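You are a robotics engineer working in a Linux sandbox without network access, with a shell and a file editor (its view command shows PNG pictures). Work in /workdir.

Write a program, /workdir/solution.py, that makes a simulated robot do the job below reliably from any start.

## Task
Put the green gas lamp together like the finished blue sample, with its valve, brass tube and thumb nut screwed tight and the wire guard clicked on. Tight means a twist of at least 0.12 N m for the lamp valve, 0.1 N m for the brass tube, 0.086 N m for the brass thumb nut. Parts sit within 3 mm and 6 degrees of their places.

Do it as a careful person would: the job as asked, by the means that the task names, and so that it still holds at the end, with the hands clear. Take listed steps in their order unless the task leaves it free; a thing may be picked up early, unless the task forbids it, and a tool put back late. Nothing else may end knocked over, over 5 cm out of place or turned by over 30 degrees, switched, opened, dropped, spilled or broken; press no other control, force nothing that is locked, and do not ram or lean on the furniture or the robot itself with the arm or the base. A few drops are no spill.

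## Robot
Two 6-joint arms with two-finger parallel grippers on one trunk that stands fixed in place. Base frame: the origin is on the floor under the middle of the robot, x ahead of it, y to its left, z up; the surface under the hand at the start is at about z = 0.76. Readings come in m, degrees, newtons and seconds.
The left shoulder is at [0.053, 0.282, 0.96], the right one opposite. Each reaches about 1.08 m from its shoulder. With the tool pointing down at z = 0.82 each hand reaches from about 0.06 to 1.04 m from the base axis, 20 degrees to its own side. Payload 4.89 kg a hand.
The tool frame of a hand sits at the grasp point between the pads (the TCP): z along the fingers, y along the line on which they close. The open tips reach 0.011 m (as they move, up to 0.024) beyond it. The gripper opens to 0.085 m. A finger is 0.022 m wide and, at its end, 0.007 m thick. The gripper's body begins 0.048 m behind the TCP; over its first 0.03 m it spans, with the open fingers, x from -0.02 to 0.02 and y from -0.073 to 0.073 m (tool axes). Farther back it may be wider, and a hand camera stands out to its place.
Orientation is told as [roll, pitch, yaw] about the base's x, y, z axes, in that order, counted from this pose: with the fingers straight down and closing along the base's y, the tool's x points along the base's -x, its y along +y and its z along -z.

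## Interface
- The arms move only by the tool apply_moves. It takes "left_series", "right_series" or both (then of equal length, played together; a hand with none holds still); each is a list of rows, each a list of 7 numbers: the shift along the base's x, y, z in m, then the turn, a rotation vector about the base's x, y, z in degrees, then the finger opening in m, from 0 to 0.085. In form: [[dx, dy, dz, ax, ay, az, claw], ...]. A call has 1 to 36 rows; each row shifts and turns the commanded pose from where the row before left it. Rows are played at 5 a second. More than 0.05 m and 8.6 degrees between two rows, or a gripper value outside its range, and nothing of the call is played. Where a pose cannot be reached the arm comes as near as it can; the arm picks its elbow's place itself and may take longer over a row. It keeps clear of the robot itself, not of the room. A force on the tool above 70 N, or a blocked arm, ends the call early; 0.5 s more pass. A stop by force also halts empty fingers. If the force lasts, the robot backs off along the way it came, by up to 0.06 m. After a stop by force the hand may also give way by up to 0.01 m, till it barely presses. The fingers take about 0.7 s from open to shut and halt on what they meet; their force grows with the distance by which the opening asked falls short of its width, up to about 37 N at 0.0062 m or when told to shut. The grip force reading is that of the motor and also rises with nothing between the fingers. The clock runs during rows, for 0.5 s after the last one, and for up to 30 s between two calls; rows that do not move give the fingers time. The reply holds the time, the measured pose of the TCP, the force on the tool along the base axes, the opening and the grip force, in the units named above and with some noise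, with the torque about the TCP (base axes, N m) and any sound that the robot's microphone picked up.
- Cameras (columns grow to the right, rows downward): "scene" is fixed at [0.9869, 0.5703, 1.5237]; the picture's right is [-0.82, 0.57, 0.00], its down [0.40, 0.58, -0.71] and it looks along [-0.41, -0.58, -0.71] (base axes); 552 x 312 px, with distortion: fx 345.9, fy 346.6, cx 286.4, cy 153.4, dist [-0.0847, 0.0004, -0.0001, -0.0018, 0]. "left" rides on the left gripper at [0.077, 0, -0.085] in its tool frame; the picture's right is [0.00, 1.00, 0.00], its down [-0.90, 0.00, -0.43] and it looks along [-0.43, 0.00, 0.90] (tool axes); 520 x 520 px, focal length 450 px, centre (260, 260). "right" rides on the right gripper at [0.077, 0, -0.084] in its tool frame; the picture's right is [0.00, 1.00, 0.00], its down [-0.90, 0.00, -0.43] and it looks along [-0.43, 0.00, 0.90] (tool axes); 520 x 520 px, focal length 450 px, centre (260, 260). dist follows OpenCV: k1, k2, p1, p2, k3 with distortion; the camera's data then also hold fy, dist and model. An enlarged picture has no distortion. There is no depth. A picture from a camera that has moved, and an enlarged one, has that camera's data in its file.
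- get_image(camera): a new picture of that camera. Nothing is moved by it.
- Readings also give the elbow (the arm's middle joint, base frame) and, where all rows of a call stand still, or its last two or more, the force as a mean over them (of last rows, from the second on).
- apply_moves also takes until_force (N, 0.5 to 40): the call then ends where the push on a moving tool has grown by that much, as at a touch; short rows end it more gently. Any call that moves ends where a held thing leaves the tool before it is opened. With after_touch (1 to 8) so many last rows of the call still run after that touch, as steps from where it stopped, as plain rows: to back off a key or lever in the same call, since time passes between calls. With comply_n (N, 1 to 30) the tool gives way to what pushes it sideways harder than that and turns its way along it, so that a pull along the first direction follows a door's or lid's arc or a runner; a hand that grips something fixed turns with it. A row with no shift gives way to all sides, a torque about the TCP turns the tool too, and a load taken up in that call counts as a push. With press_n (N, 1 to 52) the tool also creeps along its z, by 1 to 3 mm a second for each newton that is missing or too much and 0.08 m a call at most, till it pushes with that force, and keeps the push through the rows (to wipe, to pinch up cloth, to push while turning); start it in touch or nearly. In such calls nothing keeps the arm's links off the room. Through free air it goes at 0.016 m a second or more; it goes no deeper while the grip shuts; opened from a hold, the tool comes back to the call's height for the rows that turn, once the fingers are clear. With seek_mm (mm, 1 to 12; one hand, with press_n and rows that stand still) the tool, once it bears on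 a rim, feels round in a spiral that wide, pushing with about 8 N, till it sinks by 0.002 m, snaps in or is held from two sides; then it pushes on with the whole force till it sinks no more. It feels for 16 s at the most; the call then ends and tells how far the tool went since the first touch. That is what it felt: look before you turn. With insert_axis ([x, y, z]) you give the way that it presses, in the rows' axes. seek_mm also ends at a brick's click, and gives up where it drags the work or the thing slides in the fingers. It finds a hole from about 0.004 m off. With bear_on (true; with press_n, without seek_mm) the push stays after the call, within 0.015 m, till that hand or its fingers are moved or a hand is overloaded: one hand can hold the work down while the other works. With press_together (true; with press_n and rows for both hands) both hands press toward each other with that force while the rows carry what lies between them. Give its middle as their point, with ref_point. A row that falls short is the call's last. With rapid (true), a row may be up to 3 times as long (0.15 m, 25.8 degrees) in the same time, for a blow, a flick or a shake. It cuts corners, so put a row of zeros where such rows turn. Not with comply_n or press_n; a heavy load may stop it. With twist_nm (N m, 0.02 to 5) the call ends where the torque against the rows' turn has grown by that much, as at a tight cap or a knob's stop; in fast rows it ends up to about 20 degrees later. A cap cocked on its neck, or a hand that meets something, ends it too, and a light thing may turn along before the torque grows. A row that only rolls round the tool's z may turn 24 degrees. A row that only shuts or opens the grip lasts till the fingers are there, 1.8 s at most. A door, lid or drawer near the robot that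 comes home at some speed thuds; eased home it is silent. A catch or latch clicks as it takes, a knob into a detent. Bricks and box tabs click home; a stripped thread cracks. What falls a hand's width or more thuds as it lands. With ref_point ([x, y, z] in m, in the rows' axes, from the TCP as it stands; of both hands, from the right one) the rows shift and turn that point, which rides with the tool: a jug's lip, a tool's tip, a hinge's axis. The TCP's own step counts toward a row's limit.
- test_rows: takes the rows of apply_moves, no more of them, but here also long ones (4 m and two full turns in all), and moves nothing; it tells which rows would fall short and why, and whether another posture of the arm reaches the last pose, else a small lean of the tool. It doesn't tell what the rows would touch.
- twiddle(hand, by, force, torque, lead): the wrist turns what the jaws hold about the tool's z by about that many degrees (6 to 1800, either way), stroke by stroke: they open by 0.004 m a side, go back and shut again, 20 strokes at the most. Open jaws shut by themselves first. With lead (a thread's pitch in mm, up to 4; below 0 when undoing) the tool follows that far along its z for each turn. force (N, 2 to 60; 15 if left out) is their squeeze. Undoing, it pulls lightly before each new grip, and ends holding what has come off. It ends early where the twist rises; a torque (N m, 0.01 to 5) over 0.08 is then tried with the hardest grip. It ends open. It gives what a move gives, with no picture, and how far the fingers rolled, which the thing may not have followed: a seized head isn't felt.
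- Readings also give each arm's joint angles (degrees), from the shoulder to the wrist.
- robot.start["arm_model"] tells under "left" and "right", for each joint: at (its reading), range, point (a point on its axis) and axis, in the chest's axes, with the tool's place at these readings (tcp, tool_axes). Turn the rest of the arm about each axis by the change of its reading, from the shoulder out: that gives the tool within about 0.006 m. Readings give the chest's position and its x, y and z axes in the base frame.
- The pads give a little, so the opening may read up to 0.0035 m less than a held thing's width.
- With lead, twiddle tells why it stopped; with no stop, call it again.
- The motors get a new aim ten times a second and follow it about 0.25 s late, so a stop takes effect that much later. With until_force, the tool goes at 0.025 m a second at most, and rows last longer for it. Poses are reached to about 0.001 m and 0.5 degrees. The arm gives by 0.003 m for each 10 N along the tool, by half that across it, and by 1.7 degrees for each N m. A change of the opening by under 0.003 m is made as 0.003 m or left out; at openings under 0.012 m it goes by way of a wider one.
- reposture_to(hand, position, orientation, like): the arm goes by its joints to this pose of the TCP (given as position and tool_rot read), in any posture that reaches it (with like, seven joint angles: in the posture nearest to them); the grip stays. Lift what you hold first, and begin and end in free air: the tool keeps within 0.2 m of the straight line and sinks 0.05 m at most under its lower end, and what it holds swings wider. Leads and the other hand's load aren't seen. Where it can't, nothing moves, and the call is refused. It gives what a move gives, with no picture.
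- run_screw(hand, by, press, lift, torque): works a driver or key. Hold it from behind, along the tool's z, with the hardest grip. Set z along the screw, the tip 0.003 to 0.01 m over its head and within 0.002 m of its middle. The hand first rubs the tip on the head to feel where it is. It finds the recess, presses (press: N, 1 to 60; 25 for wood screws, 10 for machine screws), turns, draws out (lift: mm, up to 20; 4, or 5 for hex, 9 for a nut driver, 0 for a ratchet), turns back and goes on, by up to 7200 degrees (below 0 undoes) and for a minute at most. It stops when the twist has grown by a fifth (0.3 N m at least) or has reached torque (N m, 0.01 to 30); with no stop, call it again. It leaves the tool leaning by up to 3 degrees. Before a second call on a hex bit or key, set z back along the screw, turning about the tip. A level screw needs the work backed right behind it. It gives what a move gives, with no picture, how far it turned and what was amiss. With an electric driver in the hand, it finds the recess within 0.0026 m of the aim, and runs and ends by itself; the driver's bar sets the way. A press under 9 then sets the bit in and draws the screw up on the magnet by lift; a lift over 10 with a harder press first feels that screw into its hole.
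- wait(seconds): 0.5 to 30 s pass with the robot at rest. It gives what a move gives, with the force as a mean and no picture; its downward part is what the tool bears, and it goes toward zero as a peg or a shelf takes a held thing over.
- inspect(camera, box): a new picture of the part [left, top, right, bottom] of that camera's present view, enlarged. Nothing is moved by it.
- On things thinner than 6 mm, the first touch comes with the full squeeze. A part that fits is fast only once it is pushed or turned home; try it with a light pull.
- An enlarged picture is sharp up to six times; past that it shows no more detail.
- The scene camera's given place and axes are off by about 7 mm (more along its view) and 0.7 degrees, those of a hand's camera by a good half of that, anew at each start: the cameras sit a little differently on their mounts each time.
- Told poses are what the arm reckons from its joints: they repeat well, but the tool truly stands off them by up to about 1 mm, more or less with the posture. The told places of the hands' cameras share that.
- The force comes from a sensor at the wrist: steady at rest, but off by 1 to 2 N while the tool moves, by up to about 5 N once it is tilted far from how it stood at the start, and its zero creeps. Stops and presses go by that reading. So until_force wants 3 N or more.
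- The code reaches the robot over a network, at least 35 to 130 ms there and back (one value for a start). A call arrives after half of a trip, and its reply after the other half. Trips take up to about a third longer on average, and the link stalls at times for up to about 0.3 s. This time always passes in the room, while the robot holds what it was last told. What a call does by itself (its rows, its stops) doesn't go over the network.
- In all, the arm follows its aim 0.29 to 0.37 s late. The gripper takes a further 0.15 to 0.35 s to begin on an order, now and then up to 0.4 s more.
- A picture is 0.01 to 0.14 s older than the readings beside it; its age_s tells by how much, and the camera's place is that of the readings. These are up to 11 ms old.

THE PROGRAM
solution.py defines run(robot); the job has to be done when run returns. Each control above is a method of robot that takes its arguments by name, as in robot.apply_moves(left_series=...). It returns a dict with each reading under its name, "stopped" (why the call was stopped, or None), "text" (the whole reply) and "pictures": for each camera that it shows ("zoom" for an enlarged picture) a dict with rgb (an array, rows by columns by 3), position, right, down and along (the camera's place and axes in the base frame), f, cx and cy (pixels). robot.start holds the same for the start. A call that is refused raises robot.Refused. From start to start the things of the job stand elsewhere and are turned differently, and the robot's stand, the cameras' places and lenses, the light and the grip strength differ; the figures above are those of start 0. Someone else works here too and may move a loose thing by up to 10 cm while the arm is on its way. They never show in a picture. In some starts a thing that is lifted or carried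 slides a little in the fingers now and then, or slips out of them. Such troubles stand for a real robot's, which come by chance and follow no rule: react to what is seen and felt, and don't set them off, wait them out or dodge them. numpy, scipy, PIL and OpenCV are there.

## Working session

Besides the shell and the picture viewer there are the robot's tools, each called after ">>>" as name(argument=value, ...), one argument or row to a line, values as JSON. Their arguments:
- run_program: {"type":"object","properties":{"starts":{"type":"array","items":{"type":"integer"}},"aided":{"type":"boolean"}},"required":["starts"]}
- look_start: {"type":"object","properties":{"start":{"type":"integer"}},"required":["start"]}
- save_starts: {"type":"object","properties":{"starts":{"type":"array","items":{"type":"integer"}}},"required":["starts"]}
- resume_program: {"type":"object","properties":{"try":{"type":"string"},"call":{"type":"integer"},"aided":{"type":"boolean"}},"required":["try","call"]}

Start 0 reads:
t: 0.0
left_position: [0.6056, 0.2564, 1.1077]
left_tool_rot: [0.0, 0.0, 0.0]
left_ft_force: [0.0, 0.0, 0.0]
left_torque: [0.0, 0.0, 0.0]
left_grip_width: 0.0852
left_grip_force: 0.1
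left_joint angles: [3.1, 8.5, 0.0, 86.0, 94.5, 90.0, 3.1]
left_elbow: [0.1219, 0.4101, 1.3798]
right_position: [0.6095, -0.203, 1.0388]
right_tool_rot: [0.0, 0.0, 0.0]
right_ft_force: [0.0, 0.0, 0.0]
right_torque: [0.0, 0.0, 0.0]
right_grip_width: 0.0852
right_grip_force: 0.1
right_joint angles: [8.5, 12.9, 0.0, 90.9, 103.8, 90.0, 8.4]
right_elbow: [0.1531, -0.3992, 1.3741]
chest position: [-0.0001, -0.0, 0.9599]
chest axes: [[1.0, 0.0, 0.0], [0.0, 1.0, 0.0], [0.0, 0.0, 1.0]]
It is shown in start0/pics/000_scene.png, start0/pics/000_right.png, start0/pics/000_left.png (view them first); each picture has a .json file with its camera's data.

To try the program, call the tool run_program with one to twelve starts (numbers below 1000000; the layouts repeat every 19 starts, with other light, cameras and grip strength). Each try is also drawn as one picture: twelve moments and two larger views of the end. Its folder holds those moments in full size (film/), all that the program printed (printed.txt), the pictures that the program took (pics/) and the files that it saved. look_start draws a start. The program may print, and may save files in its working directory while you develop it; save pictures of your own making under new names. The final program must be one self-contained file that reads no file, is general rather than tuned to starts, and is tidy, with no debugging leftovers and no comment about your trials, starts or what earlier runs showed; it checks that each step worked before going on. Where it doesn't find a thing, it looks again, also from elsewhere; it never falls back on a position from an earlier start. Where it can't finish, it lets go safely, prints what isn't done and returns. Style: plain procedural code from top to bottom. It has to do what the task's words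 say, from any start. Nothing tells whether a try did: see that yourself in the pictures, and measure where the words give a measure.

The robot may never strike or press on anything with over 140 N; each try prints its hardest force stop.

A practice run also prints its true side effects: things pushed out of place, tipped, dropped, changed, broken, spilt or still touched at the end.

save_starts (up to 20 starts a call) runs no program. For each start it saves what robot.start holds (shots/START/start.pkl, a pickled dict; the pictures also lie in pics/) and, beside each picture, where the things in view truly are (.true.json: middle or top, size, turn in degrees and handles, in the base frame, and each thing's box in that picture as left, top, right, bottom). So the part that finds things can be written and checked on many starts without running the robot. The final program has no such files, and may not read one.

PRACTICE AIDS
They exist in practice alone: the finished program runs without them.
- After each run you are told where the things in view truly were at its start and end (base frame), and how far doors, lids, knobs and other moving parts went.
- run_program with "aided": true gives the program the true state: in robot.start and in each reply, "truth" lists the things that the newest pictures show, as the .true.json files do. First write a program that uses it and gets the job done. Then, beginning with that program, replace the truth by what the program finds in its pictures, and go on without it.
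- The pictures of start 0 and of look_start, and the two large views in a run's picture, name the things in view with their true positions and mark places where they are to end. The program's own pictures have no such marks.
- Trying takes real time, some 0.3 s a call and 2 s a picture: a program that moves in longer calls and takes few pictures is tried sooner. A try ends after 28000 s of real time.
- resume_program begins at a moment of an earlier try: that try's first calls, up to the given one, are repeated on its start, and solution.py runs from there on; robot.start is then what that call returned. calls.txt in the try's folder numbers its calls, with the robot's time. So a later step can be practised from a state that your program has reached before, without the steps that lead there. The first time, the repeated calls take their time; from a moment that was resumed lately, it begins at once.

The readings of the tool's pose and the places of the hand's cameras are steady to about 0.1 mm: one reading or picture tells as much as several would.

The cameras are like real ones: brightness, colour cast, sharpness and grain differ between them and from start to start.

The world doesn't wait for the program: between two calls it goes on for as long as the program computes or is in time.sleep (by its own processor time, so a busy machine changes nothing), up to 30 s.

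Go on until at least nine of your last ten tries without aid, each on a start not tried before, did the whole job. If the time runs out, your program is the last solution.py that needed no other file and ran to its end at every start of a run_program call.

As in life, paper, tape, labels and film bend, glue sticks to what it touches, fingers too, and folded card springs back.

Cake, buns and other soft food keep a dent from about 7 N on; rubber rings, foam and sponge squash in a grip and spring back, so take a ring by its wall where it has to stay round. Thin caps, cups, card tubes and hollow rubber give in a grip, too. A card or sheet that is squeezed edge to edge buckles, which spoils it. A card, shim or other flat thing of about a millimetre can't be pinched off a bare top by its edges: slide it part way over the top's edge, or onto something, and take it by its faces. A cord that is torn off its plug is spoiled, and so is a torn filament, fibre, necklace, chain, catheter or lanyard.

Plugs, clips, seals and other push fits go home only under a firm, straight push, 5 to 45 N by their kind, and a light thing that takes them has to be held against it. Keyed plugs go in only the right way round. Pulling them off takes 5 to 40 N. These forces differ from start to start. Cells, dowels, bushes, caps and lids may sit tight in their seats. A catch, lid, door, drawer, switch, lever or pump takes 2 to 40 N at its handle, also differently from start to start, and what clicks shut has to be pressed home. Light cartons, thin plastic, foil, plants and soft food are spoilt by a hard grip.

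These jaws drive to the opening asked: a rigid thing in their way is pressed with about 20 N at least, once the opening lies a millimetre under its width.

```bash
cd /workdir; ls -laR . | head -50; cat start0/pics/*.json; nproc; free -g; python3 -c "import numpy, scipy, cv2, PIL; print(numpy.__version__, scipy.__version__, cv2.__version__, PIL.__version__)"; python3 --version; pip list 2>/dev/null
```

```text
.:
total 16
drwxr-xr-x  4 agent agent 4096 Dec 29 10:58 .
drwxr-xr-x 22 root  root  4096 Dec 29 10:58 ..
drwxr-xr-x  2 agent agent 4096 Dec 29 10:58 pics
drwxr-xr-x  3 agent agent 4096 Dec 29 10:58 start0

./pics:
total 8
drwxr-xr-x 2 agent agent 4096 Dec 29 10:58 .
drwxr-xr-x 4 agent agent 4096 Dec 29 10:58 ..

./start0:
total 12
drwxr-xr-x 3 agent agent 4096 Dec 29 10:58 .
drwxr-xr-x 4 agent agent 4096 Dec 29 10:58 ..
drwxr-xr-x 2 agent agent 4096 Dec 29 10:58 pics

./start0/pics:
total 976
drwxr-xr-x 2 agent agent   4096 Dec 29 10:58 .
drwxr-xr-x 3 agent agent   4096 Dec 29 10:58 ..
-rw-r--r-- 1 agent agent    195 Jan  1  1970 000_left.json
-rw-r--r-- 1 agent agent 344706 Jan  1  1970 000_left.png
-rw-r--r-- 1 agent agent    196 Jan  1  1970 000_right.json
-rw-r--r-- 1 agent agent 312795 Jan  1  1970 000_right.png
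-rw-r--r-- 1 agent agent    277 Jan  1  1970 000_scene.json
-rw-r--r-- 1 agent agent 315140 Jan  1  1970 000_scene.png
{"position": [0.5281, 0.2568, 1.1924], "right": [-0.0009, 1.0, 0.0002], "down": [0.9025, 0.0007, 0.4309], "along": [0.4309, 0.0006, -0.9025], "f": 449.5, "cx": 260.0, "cy": 260.0, "age_s": 0.023}{"position": [0.5328, -0.2039, 1.1235], "right": [-0.0013, 1.0, 0.0002], "down": [0.9026, 0.0011, 0.4305], "along": [0.4305, 0.0007, -0.9026], "f": 449.5, "cx": 260.0, "cy": 260.0, "age_s": 0.036}{"position": [0.9869, 0.5703, 1.5237], "right": [-0.8204, 0.5717, 0.0], "down": [0.4035, 0.5791, -0.7084], "along": [-0.405, -0.5812, -0.7058], "f": 345.9, "cx": 286.4, "cy": 153.4, "fy": 346.6, "dist": [-0.0847, 0.0004, -0.0001, -0.0018, 0], "model": "radial", "age_s": 0.058}2
               total        used        free      shared  buff/cache   available
Mem:               3           0           3           0           0           3
Swap:              0           0           0
2.3.5 1.16.1 4.12.0 12.3.0
Python 3.13.15
```

View /workdir/start0/pics/000_scene.png

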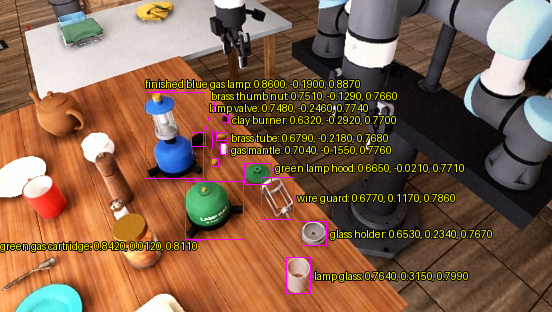

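View /workdir/start0/pics/000_right.png

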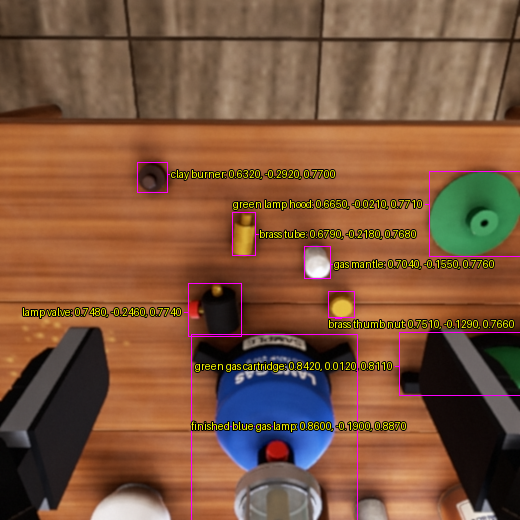

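View /workdir/start0/pics/000_left.png

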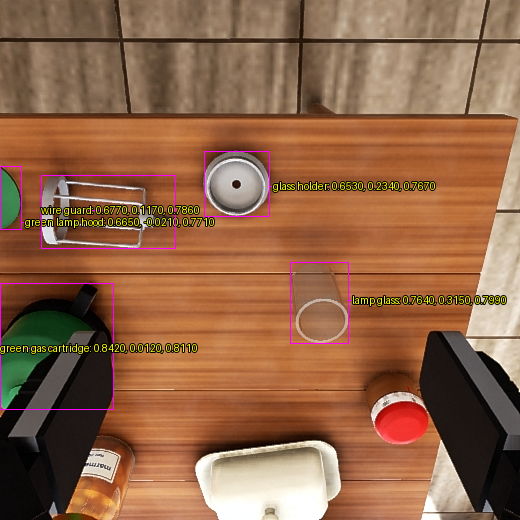

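>>> save_starts(
  starts=[0,1,2,3,4,5,6,7,8,9,10,11,12,13,14,15,16,17,18],
)

```text
shots/0: start.pkl, pics/000_scene.true.json, pics/000_right.true.json, pics/000_left.true.json
shots/1: start.pkl, pics/000_scene.true.json, pics/000_right.true.json, pics/000_left.true.json
shots/2: start.pkl, pics/000_scene.true.json, pics/000_right.true.json, pics/000_left.true.json
shots/3: start.pkl, pics/000_scene.true.json, pics/000_right.true.json, pics/000_left.true.json
shots/4: start.pkl, pics/000_scene.true.json, pics/000_right.true.json, pics/000_left.true.json
shots/5: start.pkl, pics/000_scene.true.json, pics/000_right.true.json, pics/000_left.true.json
shots/6: start.pkl, pics/000_scene.true.json, pics/000_right.true.json, pics/000_left.true.json
shots/7: start.pkl, pics/000_scene.true.json, pics/000_right.true.json, pics/000_left.true.json
shots/8: start.pkl, pics/000_scene.true.json, pics/000_right.true.json, pics/000_left.true.json
shots/9: start.pkl, pics/000_scene.true.json, pics/000_right.true.json, pics/000_left.true.json
shots/10: start.pkl, pics/000_scene.true.json, pics/000_right.true.json, pics/000_left.true.json
shots/11: start.pkl, pics/000_scene.true.json, pics/000_right.true.json, pics/000_left.true.json
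shots/12: start.pkl, pics/000_scene.true.json, pics/000_right.true.json, pics/000_left.true.json
shots/13: start.pkl, pics/000_scene.true.json, pics/000_right.true.json, pics/000_left.true.json
shots/14: start.pkl, pics/000_scene.true.json, pics/000_right.true.json, pics/000_left.true.json
shots/15: start.pkl, pics/000_scene.true.json, pics/000_right.true.json, pics/000_left.true.json
shots/16: start.pkl, pics/000_scene.true.json, pics/000_right.true.json, pics/000_left.true.json
shots/17: start.pkl, pics/000_scene.true.json, pics/000_right.true.json, pics/000_left.true.json
shots/18: start.pkl, pics/000_scene.true.json, pics/000_right.true.json, pics/000_left.true.json
```

```bash
cd /workdir; ls shots/0 shots/0/pics; cat shots/0/pics/000_scene.true.json; echo; python3 -c "
import pickle
d=pickle.load(open('shots/0/start.pkl','rb'))
for k,v in d.items():
    if k=='pictures':
        for c,p in v.items(): print(c,{a:(b if a!='rgb' else b.shape) for a,b in p.items()})
    else: print(k,repr(v))
"
```

```text
shots/0:
pics
start.pkl

shots/0/pics:
000_left.json
000_left.png
000_left.true.json
000_right.json
000_right.png
000_right.true.json
000_scene.json
000_scene.png
000_scene.true.json
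{"time_s": 0.0, "things": [{"name": "green gas cartridge", "centre": [0.842, 0.012, 0.811], "size": [0.16, 0.146, 0.103], "yaw": 178.0, "tilt": 0, "foot_top_z": [0.76, 0.863], "box": [185, 181, 243, 239]}, {"name": "glass holder", "centre": [0.653, 0.234, 0.767], "size": [0.065, 0.065, 0.015], "yaw": -90.0, "tilt": 0, "foot_top_z": [0.76, 0.775], "box": [301, 221, 326, 245]}, {"name": "clay burner", "centre": [0.632, -0.292, 0.77], "size": [0.022, 0.022, 0.021], "yaw": -97.0, "tilt": 0, "foot_top_z": [0.76, 0.781], "box": [221, 115, 228, 122]}, {"name": "gas mantle", "centre": [0.704, -0.155, 0.776], "size": [0.021, 0.021, 0.033], "yaw": -31.0, "tilt": 0, "foot_top_z": [0.76, 0.793], "box": [220, 143, 227, 154]}, {"name": "lamp glass", "centre": [0.764, 0.315, 0.799], "size": [0.05, 0.05, 0.078], "yaw": -119.0, "tilt": 0, "foot_top_z": [0.76, 0.838], "box": [286, 257, 310, 293]}, {"name": "green lamp hood", "centre": [0.665, -0.021, 0.771], "size": [0.076, 0.076, 0.021], "yaw": -115.0, "tilt": 0, "foot_top_z": [0.76, 0.781], "box": [244, 163, 271, 184]}, {"name": "lamp valve", "centre": [0.748, -0.246, 0.774], "size": [0.032, 0.045, 0.043], "yaw": -83.0, "tilt": 90, "foot_top_z": [0.754, 0.795], "box": [191, 132, 205, 146]}, {"name": "brass tube", "centre": [0.679, -0.218, 0.768], "size": [0.017, 0.017, 0.035], "yaw": 172.0, "tilt": 90, "foot_top_z": [0.76, 0.777], "box": [216, 132, 227, 140]}, {"name": "wire guard", "centre": [0.677, 0.117, 0.786], "size": [0.064, 0.064, 0.114], "yaw": 82.0, "tilt": 97, "foot_top_z": [0.746, 0.825], "box": [261, 177, 293, 219]}, {"name": "brass thumb nut", "centre": [0.751, -0.129, 0.766], "size": [0.022, 0.022, 0.013], "yaw": 2.0, "tilt": 0, "foot_top_z": [0.76, 0.773], "box": [211, 158, 218, 166]}, {"name": "finished blue gas lamp", "centre":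 [0.86, -0.19, 0.887], "size": [0.16, 0.146, 0.255], "yaw": -90.0, "tilt": 0, "foot_top_z": [0.76, 1.015], "box": [145, 92, 203, 178]}]}
stopped None
text 't: 0.0\nleft_position: [0.6056, 0.2564, 1.1077]\nleft_tool_rot: [0.0, 0.0, 0.0]\nleft_ft_force: [0.0, 0.0, 0.0]\nleft_torque: [0.0, 0.0, 0.0]\nleft_grip_width: 0.0852\nleft_grip_force: 0.1\nleft_joint angles: [3.1, 8.5, 0.0, 86.0, 94.5, 90.0, 3.1]\nleft_elbow: [0.1219, 0.4101, 1.3798]\nright_position: [0.6095, -0.203, 1.0388]\nright_tool_rot: [0.0, 0.0, 0.0]\nright_ft_force: [0.0, 0.0, 0.0]\nright_torque: [0.0, 0.0, 0.0]\nright_grip_width: 0.0852\nright_grip_force: 0.1\nright_joint angles: [8.5, 12.9, 0.0, 90.9, 103.8, 90.0, 8.4]\nright_elbow: [0.1531, -0.3992, 1.3741]\nchest position: [-0.0001, -0.0, 0.9599]\nchest axes: [[1.0, 0.0, 0.0], [0.0, 1.0, 0.0], [0.0, 0.0, 1.0]]'
t 0.0
left_position [0.6056, 0.2564, 1.1077]
left_tool_rot [0.0, 0.0, 0.0]
left_ft_force [0.0, 0.0, 0.0]
left_torque [0.0, 0.0, 0.0]
left_grip_width 0.0852
left_grip_force 0.1
left_joint angles [3.1, 8.5, 0.0, 86.0, 94.5, 90.0, 3.1]
left_elbow [0.1219, 0.4101, 1.3798]
right_position [0.6095, -0.203, 1.0388]
right_tool_rot [0.0, 0.0, 0.0]
right_ft_force [0.0, 0.0, 0.0]
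right_torque [0.0, 0.0, 0.0]
right_grip_width 0.0852
right_grip_force 0.1
right_joint angles [8.5, 12.9, 0.0, 90.9, 103.8, 90.0, 8.4]
right_elbow [0.1531, -0.3992, 1.3741]
chest position [-0.0001, -0.0, 0.9599]
chest axes [[1.0, 0.0, 0.0], [0.0, 1.0, 0.0], [0.0, 0.0, 1.0]]
scene {'position': array([0.9869, 0.5703, 1.5237]), 'right': array([-0.8204,  0.5717,  0.    ]), 'down': array([ 0.4035,  0.5791, -0.7084]), 'along': array([-0.405 , -0.5812, -0.7058]), 'f': 345.9, 'cx': 286.4, 'cy': 153.4, 'fy': 346.6, 'dist': array([-0.0847,  0.0004, -0.0001, -0.0018,  0.    ]), 'model': 'radial', 'age_s': 0.058, 'rgb': (312, 552, 3)}
right {'position': array([ 0.5328, -0.2039,  1.1235]), 'right': array([-1.3e-03,  1.0e+00,  2.0e-04]), 'down': array([0.9026, 0.0011, 0.4305]), 'along': array([ 4.305e-01,  7.000e-04, -9.026e-01]), 'f': 449.5, 'cx': 260.0, 'cy': 260.0, 'age_s': 0.036, 'rgb': (520, 520, 3)}
left {'position': array([0.5281, 0.2568, 1.1924]), 'right': array([-9.e-04,  1.e+00,  2.e-04]), 'down': array([9.025e-01, 7.000e-04, 4.309e-01]), 'along': array([ 4.309e-01,  6.000e-04, -9.025e-01]), 'f': 449.5, 'cx': 260.0, 'cy': 260.0, 'age_s': 0.023, 'rgb': (520, 520, 3)}
arm_model {'left': {'at': [3.07, 8.47, 0.0, 86.0, 94.5, 89.99, 3.07], 'range': [[-170.0, 170.0], [-95.0, 112.0], [0.0, 0.0], [2.0, 164.0], [-66.0, 273.0], [-170.0, 170.0], [-175.0, 175.0]], 'point': [[0.06, 0.42, 0.0], [0.0526, 0.2822, 0.0], [0.0526, 0.2822, 0.0], [0.1222, 0.4097, 0.4204], [0.5124, 0.3887, 0.3898], [0.5056, 0.2619, 0.3898], [0.6055, 0.2565, 0.2899]], 'axis': [[0.0, 0.0, -1.0], [0.0535, 0.9986, 0.0], [0.0, 0.0, 0.0], [0.0535, 0.9986, 0.0], [-0.0535, -0.9986, 0.0], [0.9986, -0.0535, 0.0005], [-0.0005, 0.0003, 1.0]], 'slides': [False, False, False, False, False, False, False], 'tcp': [0.6056, 0.2565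, 0.1478], 'tool_axes': [[-1.0, -0.0001, -0.0005], [-0.0001, 1.0, -0.0003], [0.0005, -0.0003, -1.0]]}, 'right': {'at': [8.45, 12.86, 0.0, 90.94, 103.8, 90.01, 8.42], 'range': [[-170.0, 170.0], [-95.0, 112.0], [0.0, 0.0], [2.0, 164.0], [-66.0, 273.0], [-170.0, 170.0], [-175.0, 175.0]], 'point': [[0.06, -0.42, 0.0], [0.0397, -0.2835, 0.0], [0.0397, -0.2835, 0.0], [0.1525, -0.3992, 0.4143], [0.5291, -0.3432, 0.3208], [0.5104, -0.2176, 0.3208], [0.6093, -0.2029, 0.2208]], 'axis': [[0.0, 0.0, 1.0], [-0.147, 0.9891, 0.0], [0.0, 0.0, 0.0], [-0.147, 0.9891, 0.0], [0.147, -0.9891, 0.0], [-0.9891, -0.147, 0.0], [0.0, -0.0002, -1.0]], 'slides': [False, False, False, False, False, False, False], 'tcp': [0.6093, -0.2029, 0.0787], 'tool_axes': [[-1.0, -0.0005, 0.0], [-0.0005, 1.0, -0.0002], [0.0, -0.0002, -1.0]]}}
```

```bash
cd /workdir; cat > tru.py <<'E'
import json,glob,sys
for s in range(19):
    T={}
    for c in ['scene','left','right']:
        for t in json.load(open(f'shots/{s}/pics/000_{c}.true.json'))['things']: T[t['name']]=t
    import pickle
    d=pickle.load(open(f'shots/{s}/start.pkl','rb'))
    print('==',s,d['left_position'],d['right_position'],d['chest position'],d['scene' ] if 0 else d['pictures']['scene']['position'])
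    for n in sorted(T):
        t=T[n]; print('  %-24s'%n,t['centre'],t['size'],t['yaw'],t['tilt'],t['foot_top_z'], {k:v for k,v in t.items() if k not in('name','centre','size','yaw','tilt','foot_top_z','box')} or '')
E
python3 tru.py | head -130
python3 -c "
import cv2,pickle,numpy as np
ims=[pickle.load(open(f'shots/{s}/start.pkl','rb'))['pictures']['scene']['rgb'] for s in range(19)]
print([i.shape for i in ims])
ims=[cv2.resize(i,(552,312)) for i in ims]+[np.zeros((312,552,3),np.uint8)]
for k in range(2):
    a=ims[k*10:k*10+10]; a=a+[a[0]*0]*2
    cv2.imwrite(f'pics/m{k}.png',np.vstack([np.hstack(a[r*3:r*3+3]) for r in range(4)])[:,:,::-1])
"
```

```text
== 0 [0.6056, 0.2564, 1.1077] [0.6095, -0.203, 1.0388] [-0.0001, -0.0, 0.9599] [0.9869 0.5703 1.5237]
  brass thumb nut          [0.751, -0.129, 0.766] [0.022, 0.022, 0.013] 2.0 0 [0.76, 0.773] 
  brass tube               [0.679, -0.218, 0.768] [0.017, 0.017, 0.035] 172.0 90 [0.76, 0.777] 
  clay burner              [0.632, -0.292, 0.77] [0.022, 0.022, 0.021] -97.0 0 [0.76, 0.781] 
  finished blue gas lamp   [0.86, -0.19, 0.887] [0.16, 0.146, 0.255] -90.0 0 [0.76, 1.015] 
  gas mantle               [0.704, -0.155, 0.776] [0.021, 0.021, 0.033] -31.0 0 [0.76, 0.793] 
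  glass holder             [0.653, 0.234, 0.767] [0.065, 0.065, 0.015] -90.0 0 [0.76, 0.775] 
  green gas cartridge      [0.842, 0.012, 0.811] [0.16, 0.146, 0.103] 178.0 0 [0.76, 0.863] 
  green lamp hood          [0.665, -0.021, 0.771] [0.076, 0.076, 0.021] -115.0 0 [0.76, 0.781] 
  lamp glass               [0.764, 0.315, 0.799] [0.05, 0.05, 0.078] -119.0 0 [0.76, 0.838] 
  lamp valve               [0.748, -0.246, 0.774] [0.032, 0.045, 0.043] -83.0 90 [0.754, 0.795] 
  wire guard               [0.677, 0.117, 0.786] [0.064, 0.064, 0.114] 82.0 97 [0.746, 0.825] 
== 1 [0.5164, 0.2179, 1.1378] [0.599, -0.2268, 1.1319] [-0.0001, -0.0001, 0.96] [1.2871 0.3937 1.5173]
  brass thumb nut          [0.655, 0.021, 0.766] [0.022, 0.022, 0.013] -6.0 0 [0.76, 0.773] 
  brass tube               [0.715, 0.007, 0.768] [0.017, 0.017, 0.035] 132.0 90 [0.76, 0.777] 
  clay burner              [0.742, -0.208, 0.77] [0.022, 0.022, 0.021] 72.0 0 [0.76, 0.781] 
  finished blue gas lamp   [0.91, -0.24, 0.887] [0.16, 0.146, 0.255] -90.0 0 [0.76, 1.015] 
  gas mantle               [0.737, -0.055, 0.776] [0.021, 0.021, 0.033] -141.0 0 [0.76, 0.793] 
  glass holder             [0.95, 0.222, 0.767] [0.065, 0.065, 0.015] 66.0 0 [0.76, 0.775] 
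  green gas cartridge      [0.927, -0.041, 0.811] [0.16, 0.146, 0.103] 11.0 0 [0.76, 0.863] 
  green lamp hood          [0.774, 0.088, 0.771] [0.076, 0.076, 0.021] -176.0 0 [0.76, 0.781] 
  lamp glass               [0.77, 0.211, 0.799] [0.05, 0.05, 0.078] -23.0 0 [0.76, 0.838] 
  lamp valve               [0.78, -0.283, 0.774] [0.032, 0.045, 0.043] 59.0 90 [0.754, 0.795] 
  wire guard               [0.746, 0.327, 0.786] [0.064, 0.064, 0.114] 138.0 97 [0.746, 0.825] 
== 2 [0.5596, 0.2371, 1.0997] [0.6439, -0.2134, 1.0751] [0.0, -0.0001, 0.9601] [1.0689 0.6611 1.3697]
  brass thumb nut          [0.675, -0.108, 0.766] [0.022, 0.022, 0.013] 170.0 0 [0.76, 0.773] 
  brass tube               [0.73, -0.296, 0.768] [0.017, 0.017, 0.035] -161.0 90 [0.76, 0.777] 
  clay burner              [0.773, -0.367, 0.77] [0.022, 0.022, 0.021] -55.0 0 [0.76, 0.781] 
  finished blue gas lamp   [0.91, -0.29, 0.887] [0.16, 0.146, 0.255] -90.0 0 [0.76, 1.015] 
  gas mantle               [0.944, -0.142, 0.776] [0.021, 0.021, 0.033] 34.0 0 [0.76, 0.793] 
  glass holder             [0.708, 0.082, 0.767] [0.065, 0.065, 0.015] 38.0 0 [0.76, 0.775] 
  green gas cartridge      [0.87, -0.021, 0.811] [0.16, 0.146, 0.103] -98.0 0 [0.76, 0.863] 
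  green lamp hood          [0.867, 0.151, 0.771] [0.076, 0.076, 0.021] -69.0 0 [0.76, 0.781] 
  lamp glass               [0.688, 0.224, 0.799] [0.05, 0.05, 0.078] 80.0 0 [0.76, 0.838] 
  lamp valve               [0.739, -0.07, 0.774] [0.032, 0.045, 0.043] -27.0 90 [0.754, 0.795] 
  wire guard               [0.848, 0.302, 0.786] [0.064, 0.064, 0.114] 63.0 97 [0.746, 0.825] 
== 3 [0.5391, 0.1538, 1.0318] [0.5578, -0.2641, 1.0518] [-0.0001, 0.0001, 0.96] [ 1.2506 -0.274   1.5793]
  brass thumb nut          [0.624, -0.084, 0.766] [0.022, 0.022, 0.013] 153.0 0 [0.76, 0.773] 
  brass tube               [0.661, -0.262, 0.768] [0.017, 0.017, 0.035] 119.0 90 [0.76, 0.777] 
  clay burner              [0.755, -0.237, 0.77] [0.022, 0.022, 0.021] 39.0 0 [0.76, 0.781] 
  finished blue gas lamp   [0.86, -0.29, 0.887] [0.16, 0.146, 0.255] -90.0 0 [0.76, 1.015] 
  gas mantle               [0.637, -0.162, 0.776] [0.021, 0.021, 0.033] 150.0 0 [0.76, 0.793] 
  glass holder             [0.67, 0.163, 0.767] [0.065, 0.065, 0.015] -29.0 0 [0.76, 0.775] 
  green gas cartridge      [0.792, -0.06, 0.811] [0.16, 0.146, 0.103] 159.0 0 [0.76, 0.863] 
  green lamp hood          [0.895, 0.137, 0.771] [0.076, 0.076, 0.021] -110.0 0 [0.76, 0.781] 
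  lamp glass               [0.765, 0.173, 0.799] [0.05, 0.05, 0.078] 0.0 0 [0.76, 0.838] 
  lamp valve               [0.694, -0.397, 0.774] [0.032, 0.045, 0.043] -97.0 90 [0.754, 0.795] 
  wire guard               [0.755, 0.291, 0.786] [0.064, 0.064, 0.114] -119.0 97 [0.746, 0.825] 
== 4 [0.5343, 0.1693, 1.102] [0.6614, -0.3222, 1.054] [-0.0001, 0.0001, 0.9599] [0.7836 0.6134 1.4888]
  brass thumb nut          [0.676, -0.408, 0.766] [0.022, 0.022, 0.013] -43.0 0 [0.76, 0.773] 
  brass tube               [0.68, -0.332, 0.768] [0.017, 0.017, 0.035] -101.0 90 [0.76, 0.777] 
  clay burner              [0.693, -0.159, 0.77] [0.022, 0.022, 0.021] 87.0 0 [0.76, 0.781] 
  finished blue gas lamp   [0.86, -0.29, 0.887] [0.16, 0.146, 0.255] -90.0 0 [0.76, 1.015] 
  gas mantle               [0.74, -0.314, 0.776] [0.021, 0.021, 0.033] -141.0 0 [0.76, 0.793] 
  glass holder             [0.659, 0.084, 0.767] [0.065, 0.065, 0.015] 94.0 0 [0.76, 0.775] 
  green gas cartridge      [0.848, -0.075, 0.811] [0.16, 0.146, 0.103] 101.0 0 [0.76, 0.863] 
  green lamp hood          [0.814, 0.12, 0.771] [0.076, 0.076, 0.021] -19.0 0 [0.76, 0.781] 
  lamp glass               [0.702, 0.268, 0.799] [0.05, 0.05, 0.078] 67.0 0 [0.76, 0.838] 
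  lamp valve               [0.691, -0.248, 0.774] [0.032, 0.045, 0.043] 45.0 90 [0.754, 0.795] 
  pepper mill              [1.02, -0.25, 0.85] [0.056, 0.056, 0.18] 90.0 0 [0.76, 0.94] 
  wire guard               [0.816, 0.257, 0.786] [0.064, 0.064, 0.114] -38.0 97 [0.746, 0.825] 
== 5 [0.5162, 0.2184, 1.0895] [0.5867, -0.2156, 1.0627] [-0.0, 0.0001, 0.96] [ 1.2399 -0.0154  1.5688]
  brass thumb nut          [0.718, -0.24, 0.766] [0.022, 0.022, 0.013] -71.0 0 [0.76, 0.773] 
  brass tube               [0.757, -0.164, 0.768] [0.017, 0.017, 0.035] 51.0 90 [0.76, 0.777] 
  clay burner              [0.628, -0.325, 0.77] [0.022, 0.022, 0.021] 167.0 0 [0.76, 0.781] 
  finished blue gas lamp   [0.86, -0.29, 0.887] [0.16, 0.146, 0.255] -90.0 0 [0.76, 1.015] 
  gas mantle               [0.627, -0.092, 0.776] [0.021, 0.021, 0.033] 33.0 0 [0.76, 0.793] 
  glass holder             [0.647, 0.115, 0.767] [0.065, 0.065, 0.015] -92.0 0 [0.76, 0.775] 
  green gas cartridge      [0.755, -0.02, 0.811] [0.16, 0.146, 0.103] -90.0 0 [0.76, 0.863] 
  green lamp hood          [0.75, 0.149, 0.771] [0.076, 0.076, 0.021] 1.0 0 [0.76, 0.781] 
  lamp glass               [0.719, 0.254, 0.799] [0.05, 0.05, 0.078] 81.0 0 [0.76, 0.838] 
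  lamp valve               [0.631, 0.023, 0.774] [0.032, 0.045, 0.043] 64.0 90 [0.754, 0.795] 
  wire guard               [0.873, 0.192, 0.786] [0.064, 0.064, 0.114] 67.0 97 [0.746, 0.825] 
== 6 [0.5186, 0.2125, 1.0658] [0.5417, -0.2838, 1.0498] [-0.0, -0.0001, 0.9599] [1.3342 0.0149 1.4436]
  brass thumb nut          [0.7, -0.138, 0.766] [0.022, 0.022, 0.013] 179.0 0 [0.76, 0.773] 
  brass tube               [0.871, -0.187, 0.768] [0.017, 0.017, 0.035] -48.0 90 [0.76, 0.777] 
  clay burner              [0.806, -0.249, 0.77] [0.022, 0.022, 0.021] 43.0 0 [0.76, 0.781] 
  finished blue gas lamp   [0.91, -0.34, 0.887] [0.16, 0.146, 0.255] -90.0 0 [0.76, 1.015] 
  gas mantle               [0.679, -0.04, 0.776] [0.021, 0.021, 0.033] 135.0 0 [0.76, 0.793] 
  glass holder             [0.689, 0.109, 0.767] [0.065, 0.065, 0.015] 41.0 0 [0.76, 0.775] 
  green gas cartridge      [0.868, -0.043, 0.811] [0.16, 0.146, 0.103] -18.0 0 [0.76, 0.863] 
  green lamp hood          [0.914, 0.131, 0.771] [0.076, 0.076, 0.021] -174.0 0 [0.76, 0.781] 
  lamp glass               [0.676, 0.235, 0.799] [0.05, 0.05, 0.078] 170.0 0 [0.76, 0.838] 
  lamp valve               [0.773, -0.187, 0.774] [0.032, 0.045, 0.043] -63.0 90 [0.754, 0.795] 
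  wire guard               [0.781, 0.266, 0.786] [0.064, 0.064, 0.114] 138.0 97 [0.746, 0.825] 
== 7 [0.6063, 0.2358, 1.0547] [0.6029, -0.2887, 1.1131] [-0.0, 0.0, 0.9601] [0.9773 0.5567 1.4794]
  brass thumb nut          [0.647, -0.13, 0.766] [0.022, 0.022, 0.013] -69.0 0 [0.76, 0.773] 
  brass tube               [0.668, -0.079, 0.768] [0.017, 0.017, 0.035] -5.0 90 [0.76, 0.777] 
  clay burner              [0.752, -0.278, 0.77] [0.022, 0.022, 0.021] 150.0 0 [0.76, 0.781] 
[(312, 552, 3), (312, 552, 3), (312, 552, 3), (312, 552, 3), (312, 552, 3), (312, 552, 3), (312, 552, 3), (312, 552, 3), (312, 552, 3), (312, 552, 3), (312, 552, 3), (312, 552, 3), (312, 552, 3), (312, 552, 3), (312, 552, 3), (312, 552, 3), (312, 552, 3), (312, 552, 3), (312, 552, 3)]Traceback (most recent call last):
  File "/workdir/tru.py", line 10, in <module>
    t=T[n]; print('  %-24s'%n,t['centre'],t['size'],t['yaw'],t['tilt'],t['foot_top_z'], {k:v for k,v in t.items() if k not in('name','centre','size','yaw','tilt','foot_top_z','box')} or '')
                                          ~^^^^^^^^
KeyError: 'size'
```

View /workdir/pics/m0.png

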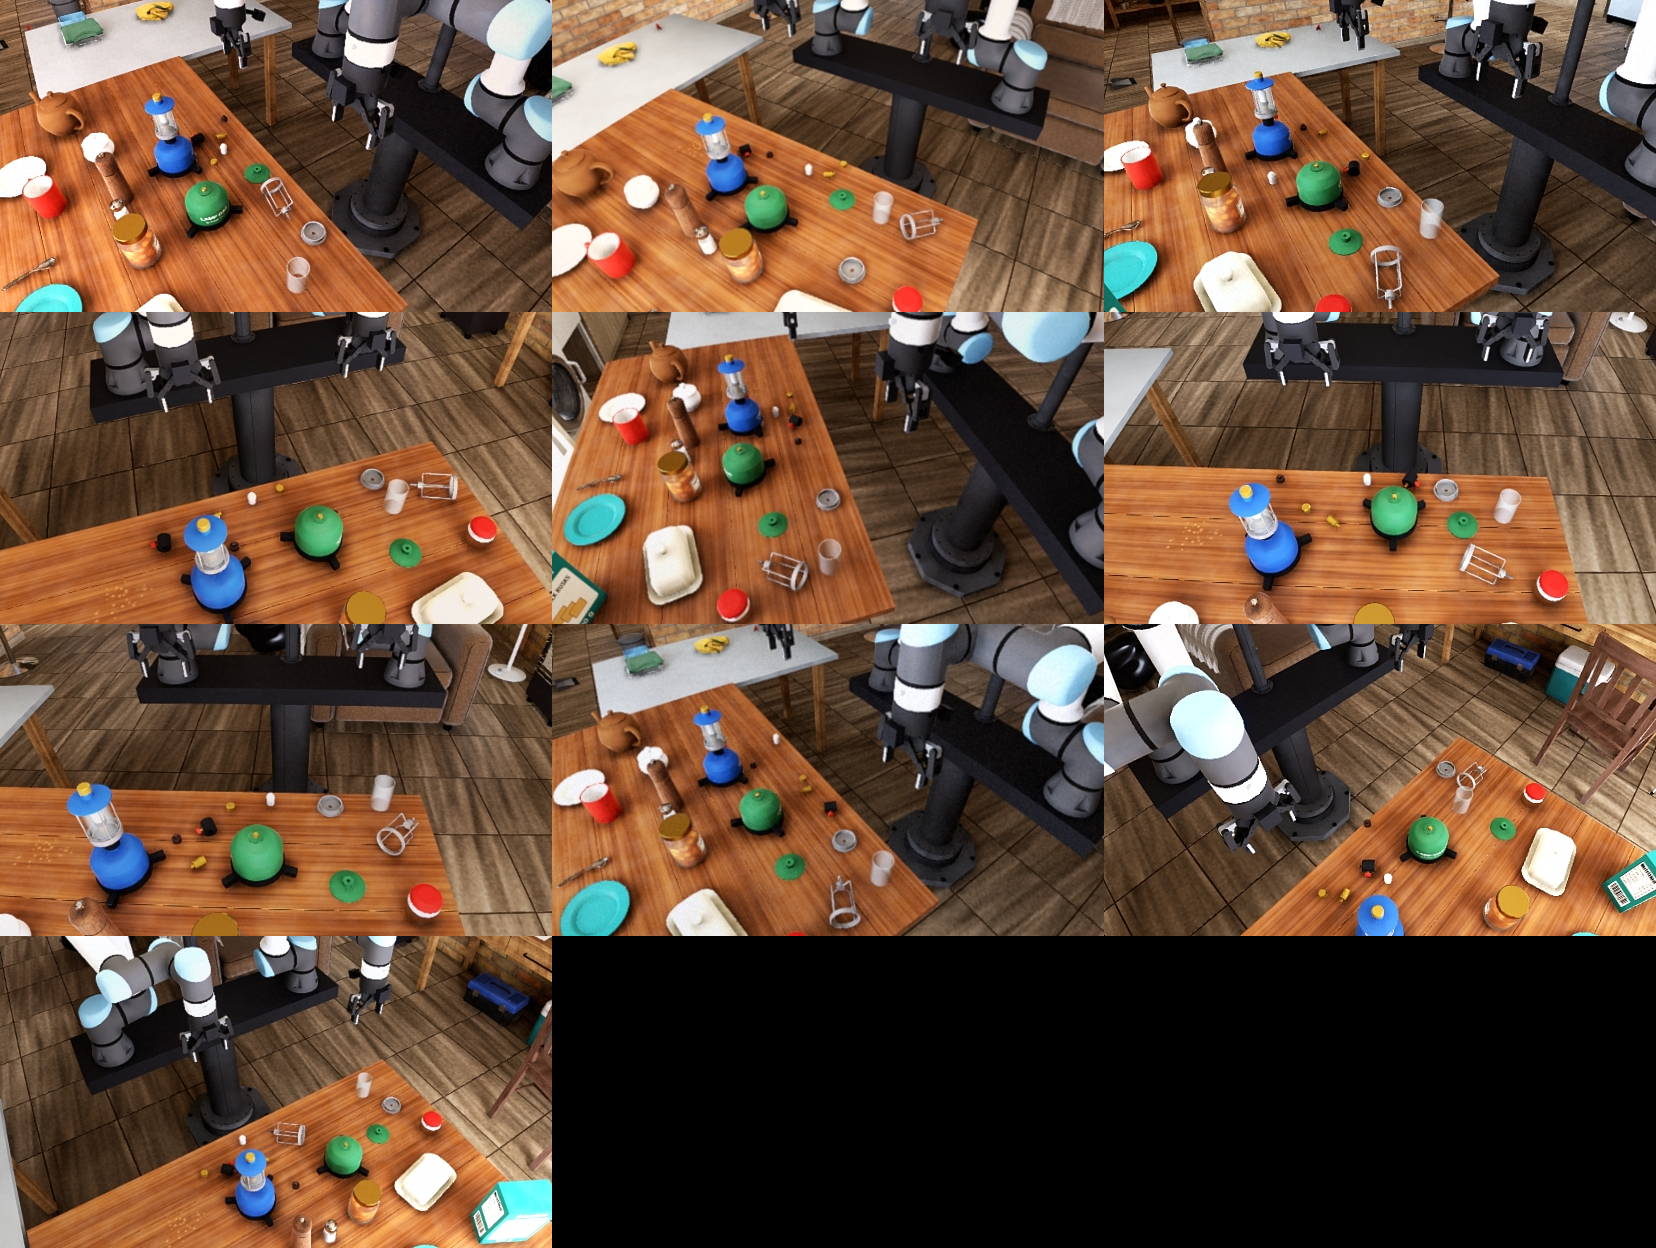

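```bash
cd /workdir; cat > tru.py <<'E'
import json,glob,sys,pickle
import numpy as np
def truth(s):
    T={}
    for c in ['scene','left','right']:
        for t in json.load(open(f'/workdir/shots/{s}/pics/000_{c}.true.json'))['things']: T[t['name']]=t
    return T
if __name__=='__main__':
    names=['green gas cartridge','finished blue gas lamp','lamp valve','brass tube','clay burner','gas mantle','brass thumb nut','glass holder','lamp glass','wire guard','green lamp hood']
    print(names)
    for s in range(19):
        T=truth(s)
        print('%2d'%s,' | '.join(('%4d %4d'%(T[n]['centre'][0]*1000,T[n]['centre'][1]*1000)+(' %4d'%T[n]['yaw'] if n in('lamp valve','brass tube','wire guard','green gas cartridge') else '')) if n in T and 'centre' in T[n] else '   ---   ' for n in names))
        for n in T:
            if n not in names: print('     ',T[n])
            elif (T[n]['tilt'] not in (0,)) != (n in ('lamp valve','brass tube','wire guard')): print('   odd',T[n])
E
python3 tru.py
```

```text
['green gas cartridge', 'finished blue gas lamp', 'lamp valve', 'brass tube', 'clay burner', 'gas mantle', 'brass thumb nut', 'glass holder', 'lamp glass', 'wire guard', 'green lamp hood']
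 0  842   12  178 |  860 -190 |  748 -246  -83 |  679 -218  172 |  632 -292 |  704 -155 |  751 -129 |  653  234 |  764  315 |  677  117   82 |  665  -21
 1  927  -41   11 |  910 -240 |  780 -283   59 |  715    7  132 |  742 -208 |  737  -55 |  655   21 |  950  222 |  770  211 |  746  327  138 |  774   88
 2  870  -21  -98 |  910 -290 |  739  -70  -27 |  730 -296 -161 |  773 -367 |  944 -142 |  675 -108 |  708   82 |  688  224 |  848  302   63 |  867  151
 3  792  -60  159 |  860 -290 |  694 -397  -97 |  661 -262  119 |  755 -237 |  637 -162 |  624  -84 |  670  163 |  765  173 |  755  291 -119 |  895  137
 4  848  -75  101 |  860 -290 |  691 -248   45 |  680 -332 -101 |  693 -159 |  740 -314 |  676 -408 |  659   84 |  702  268 |  816  257  -38 |  814  120
      {'name': 'pepper mill', 'centre': [1.02, -0.25, 0.85], 'size': [0.056, 0.056, 0.18], 'yaw': 90.0, 'tilt': 0, 'foot_top_z': [0.76, 0.94], 'box': [324, 454, 353, 512]}
 5  755  -20  -90 |  860 -290 |  631   23   64 |  757 -164   51 |  628 -325 |  627  -92 |  718 -240 |  647  115 |  719  254 |  873  192   67 |  750  149
 6  868  -43  -18 |  910 -340 |  773 -187  -63 |  871 -187  -48 |  806 -249 |  679  -40 |  700 -138 |  689  109 |  676  235 |  781  266  138 |  914  131
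 7  835  -58 -108 |  860 -290 |  654   30   64 |  668  -79   -5 |  752 -278 |  627 -355 |  647 -130 |  676  138 |  665  274 |  778  273 -118 |  831  124
      {'name': 'dial', 'centre': [0.92, 0.32, 0.808], 'moves': 'turns', 'axis': [0.0, 0.0, -1.0], 'pivot': [0.92, 0.32, 0.799], 'now': 0.0, 'shut_open': [0.0, 355.0]}
      {'name': 'kitchen timer', 'centre': [0.92, 0.32, 0.777], 'size': [0.062, 0.062, 0.034], 'yaw': -110.0, 'tilt': 0, 'foot_top_z': [0.76, 0.794]}
 8  810  -60   46 |  910 -340 |  749 -238  -47 |  758 -329  -78 |  651 -137 |  810 -220 |  712 -362 |  698  186 |  818   98 |  786  219   88 |  957  124
 9  868   35  175 |  860 -240 |  715 -258  136 |  739 -156 -117 |  864 -116 |  644 -178 |  686 -331 |  782  327 |  680  278 |  701  -52 -134 |  847  212
      {'name': 'dial', 'centre': [0.92, 0.37, 0.808], 'moves': 'turns', 'axis': [0.0, 0.0, -1.0], 'pivot': [0.92, 0.37, 0.799], 'now': 0.0, 'shut_open': [0.0, 355.0]}
      {'name': 'kitchen timer', 'centre': [0.92, 0.37, 0.777], 'size': [0.062, 0.062, 0.034], 'yaw': -110.0, 'tilt': 0, 'foot_top_z': [0.76, 0.794]}
10  785  -61   89 |  860 -290 |  625  -65 -142 |  791 -177   89 |  694 -315 |  685 -197 |  719 -245 |  611  279 |  827  143 |  661  109 -104 |  799  250
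      {'name': 'dial', 'centre': [0.92, 0.32, 0.808], 'moves': 'turns', 'axis': [0.0, 0.0, -1.0], 'pivot': [0.92, 0.32, 0.799], 'now': 0.0, 'shut_open': [0.0, 355.0]}
      {'name': 'kitchen timer', 'centre': [0.92, 0.32, 0.777], 'size': [0.062, 0.062, 0.034], 'yaw': -110.0, 'tilt': 0, 'foot_top_z': [0.76, 0.794]}
      {'name': 'pepper mill', 'centre': [1.02, -0.25, 0.85], 'size': [0.056, 0.056, 0.18], 'yaw': 90.0, 'tilt': 0, 'foot_top_z': [0.76, 0.94], 'box': [233, 456, 280, 520]}
11  728   30   -1 |  910 -240 |  776 -308   46 |  694 -109 -164 |  694 -226 |  741 -225 |  789 -215 |  893  -27 |  701  309 |  833  307  -91 |  877  137
12  715  -40   84 |  860 -290 |  721 -300  145 |  656 -191  126 |  653 -378 |  829  -48 |  721 -191 |  662  252 |  840  123 |  805  263   60 |  672  136
      {'name': 'sugar bowl lid', 'centre': [1.03, -0.45, 0.836], 'size': [0.078, 0.078, 0.036], 'yaw': 90.0, 'tilt': 0, 'foot_top_z': [0.818, 0.854], 'handles': [[1.03, -0.45, 0.85]], 'box': [199, 477, 271, 520]}
13  795   -4  -82 |  860 -290 |  674 -385  -60 |  652    8 -164 |  743 -152 |  679 -104 |  645 -158 |  615  111 |  866  142 |  658  289 -107 |  757  168
      {'name': 'dial', 'centre': [0.92, 0.32, 0.808], 'moves': 'turns', 'axis': [0.0, 0.0, -1.0], 'pivot': [0.92, 0.32, 0.799], 'now': 0.0, 'shut_open': [0.0, 355.0]}
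      {'name': 'kitchen timer', 'centre': [0.92, 0.32, 0.777], 'size': [0.062, 0.062, 0.034], 'yaw': -110.0, 'tilt': 0, 'foot_top_z': [0.76, 0.794]}
14  667   36   18 |  860 -240 |  831  -60  -37 |  690 -216   76 |  682 -123 |  818   42 |  659 -283 |  905   45 |  675  196 |  692  310 -166 |  838  157
15  820  -70  -62 |  860 -290 |  760  107 -103 |  684  -34 -106 |  725 -214 |  663 -125 |  702 -279 |  912  109 |  664   89 |  728  193  177 |  867  214
      {'name': 'dial', 'centre': [0.92, 0.32, 0.808], 'moves': 'turns', 'axis': [0.0, 0.0, -1.0], 'pivot': [0.92, 0.32, 0.799], 'now': 0.0, 'shut_open': [0.0, 355.0]}
      {'name': 'kitchen timer', 'centre': [0.92, 0.32, 0.777], 'size': [0.062, 0.062, 0.034], 'yaw': -110.0, 'tilt': 0, 'foot_top_z': [0.76, 0.794]}
16  833    5  -97 |  910 -340 |  784 -126  164 |  742 -323   17 |  785 -258 |  731 -158 |  685 -195 |  696  -73 |  694   97 |  742  222 -106 |  863  205
      {'name': 'dial', 'centre': [0.97, 0.27, 0.808], 'moves': 'turns', 'axis': [0.0, 0.0, -1.0], 'pivot': [0.97, 0.27, 0.799], 'now': 0.0, 'shut_open': [0.0, 355.0]}
17  873  -20  -63 |  860 -240 |  723 -139   33 |  648 -119   97 |  647    1 |  633   50 |  669 -278 |  654  145 |  711  -24 |  740  297  -67 |  776  154
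18  927 -165  -95 |    ---    |  800 -212 -111 |  769  -97   54 |  838 -388 |  716 -291 |  777 -332 |  866  201 |  728   -9 |  840    9   -8 |  951   67
```

>>> look_start(
  start=5,
)

```text
t: 0.0
left_position: [0.5162, 0.2184, 1.0895]
left_tool_rot: [0.0, 0.0, 0.0]
left_ft_force: [0.0, 0.0, 0.0]
left_torque: [0.0, 0.0, 0.0]
left_grip_width: 0.0851
left_grip_force: 0.0
left_joint angles: [8.2, -1.1, 0.0, 98.9, 97.8, 90.0, 8.3]
left_elbow: [0.051, 0.414, 1.3848]
right_position: [0.5867, -0.2156, 1.0627]
right_tool_rot: [0.0, 0.0, 0.0]
right_ft_force: [0.0, 0.0, 0.0]
right_torque: [0.0, 0.0, 0.0]
right_grip_width: 0.0851
right_grip_force: 0.1
right_joint angles: [7.5, 8.7, 0.0, 92.4, 101.1, 90.0, 7.5]
right_elbow: [0.1233, -0.405, 1.38]
chest position: [-0.0, 0.0001, 0.96]
chest axes: [[1.0, 0.0, 0.0], [0.0, 1.0, 0.0], [0.0, 0.0, 1.0]]
pictures: runs/002_start5/pics/000_scene.png, runs/002_start5/pics/000_right.png, runs/002_start5/pics/000_left.png
```

```bash
cd /workdir; mkdir -p dev; cat > dev/base.py <<'E'
import numpy as np, cv2, pickle, time
from scipy.spatial.transform import Rotation as Rot
R0=np.diag([-1.,1.,-1.])
def pose(r,h):
    return np.array(r[h+'_position'],float), Rot.from_euler('xyz',r[h+'_tool_rot'],degrees=True).as_matrix()@R0
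def rot(ax,deg):
    ax=np.array(ax,float); return Rot.from_rotvec(ax/np.linalg.norm(ax)*np.radians(deg)).as_matrix()
class D:
    def __init__(s,robot):
        s.robot=robot; s.r=robot.start; s.claw={h:min(0.085,s.r[h+'_grip_width']) for h in('left','right')}; s.n=0
    def goto(s,h,p=None,R=None,claw=None,step=0.04,**kw):
        p0,Ra=pose(s.r,h)
        p=p0 if p is None else np.array(p,float); R=Ra if R is None else R
        if claw is not None: s.claw[h]=claw
        rv=Rot.from_matrix(R@Ra.T).as_rotvec(degrees=True)
        n=int(max(1,np.ceil(np.linalg.norm(p-p0)/step),np.ceil(np.linalg.norm(rv)/8)))
        rows=[list((p-p0)/n)+list(rv/n)+[s.claw[h]]]*n
        for i in range(0,n,36):
            s.r=s.robot.apply_moves(**{h+'_series':rows[i:i+36]},**kw)
            if s.r['stopped']: print('STOP',s.r['stopped']); break
        return s.r
    def look(s,h,target,dist,az,el,**kw):
        # camera looks at target; az = heading of view, el = angle below horizontal
        R=rot([0,0,1],az)@rot([0,1,0],-(64.5-el))@R0
        along=R@np.array([-0.4305,0,0.9026])
        p=np.array(target)-along*dist-R@np.array([0.077,0,-0.085])
        return s.goto(h,p,R,**kw)
    def snap(s,cam,name,box=None):
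        r=s.robot.get_image(camera=cam) if box is None else s.robot.inspect(camera=cam,box=[int(b) for b in box])
        P=list(r['pictures'].values())[0]
        pickle.dump((P,r.get('truth')),open(name+'.pkl','wb'))
        cv2.imwrite(name+'.png',P['rgb'][:,:,::-1])
        return P
def tr(r,name):
    for t in (r['truth']['things'] if isinstance(r['truth'],dict) else r['truth']):
        if t['name']==name: return t
E
cat dev/base.py > solution.py; cat >> solution.py <<'E'
def run(robot):
    d=D(robot)
    print(robot.start.keys()); print(robot.start['truth'])
    print([a for a in dir(robot)])
    S=np.array([0.86,-0.29,0.90])
    r=d.look('right',S,0.36,0,25)
    print(r['text'],r.keys(),r['pictures'].keys())
    d.snap('right','s_a')
    r=d.look('right',S+[0,0,0.04],0.24,0,3)
    print(r['text'])
    d.snap('right','s_b')
    d.snap('right','s_b1',[170,80,350,260])
    d.snap('right','s_b2',[170,240,350,420])
    d.snap('right','s_b3',[170,330,350,510])
    r=d.look('right',S+[0,0,0.04],0.26,0,40)
    d.snap('right','s_c')
    d.snap('right','s_c1',[170,130,350,310])
    d.snap('right','s_c2',[170,240,350,420])
    print(r['text'])
E
```

```text
(no output)
```

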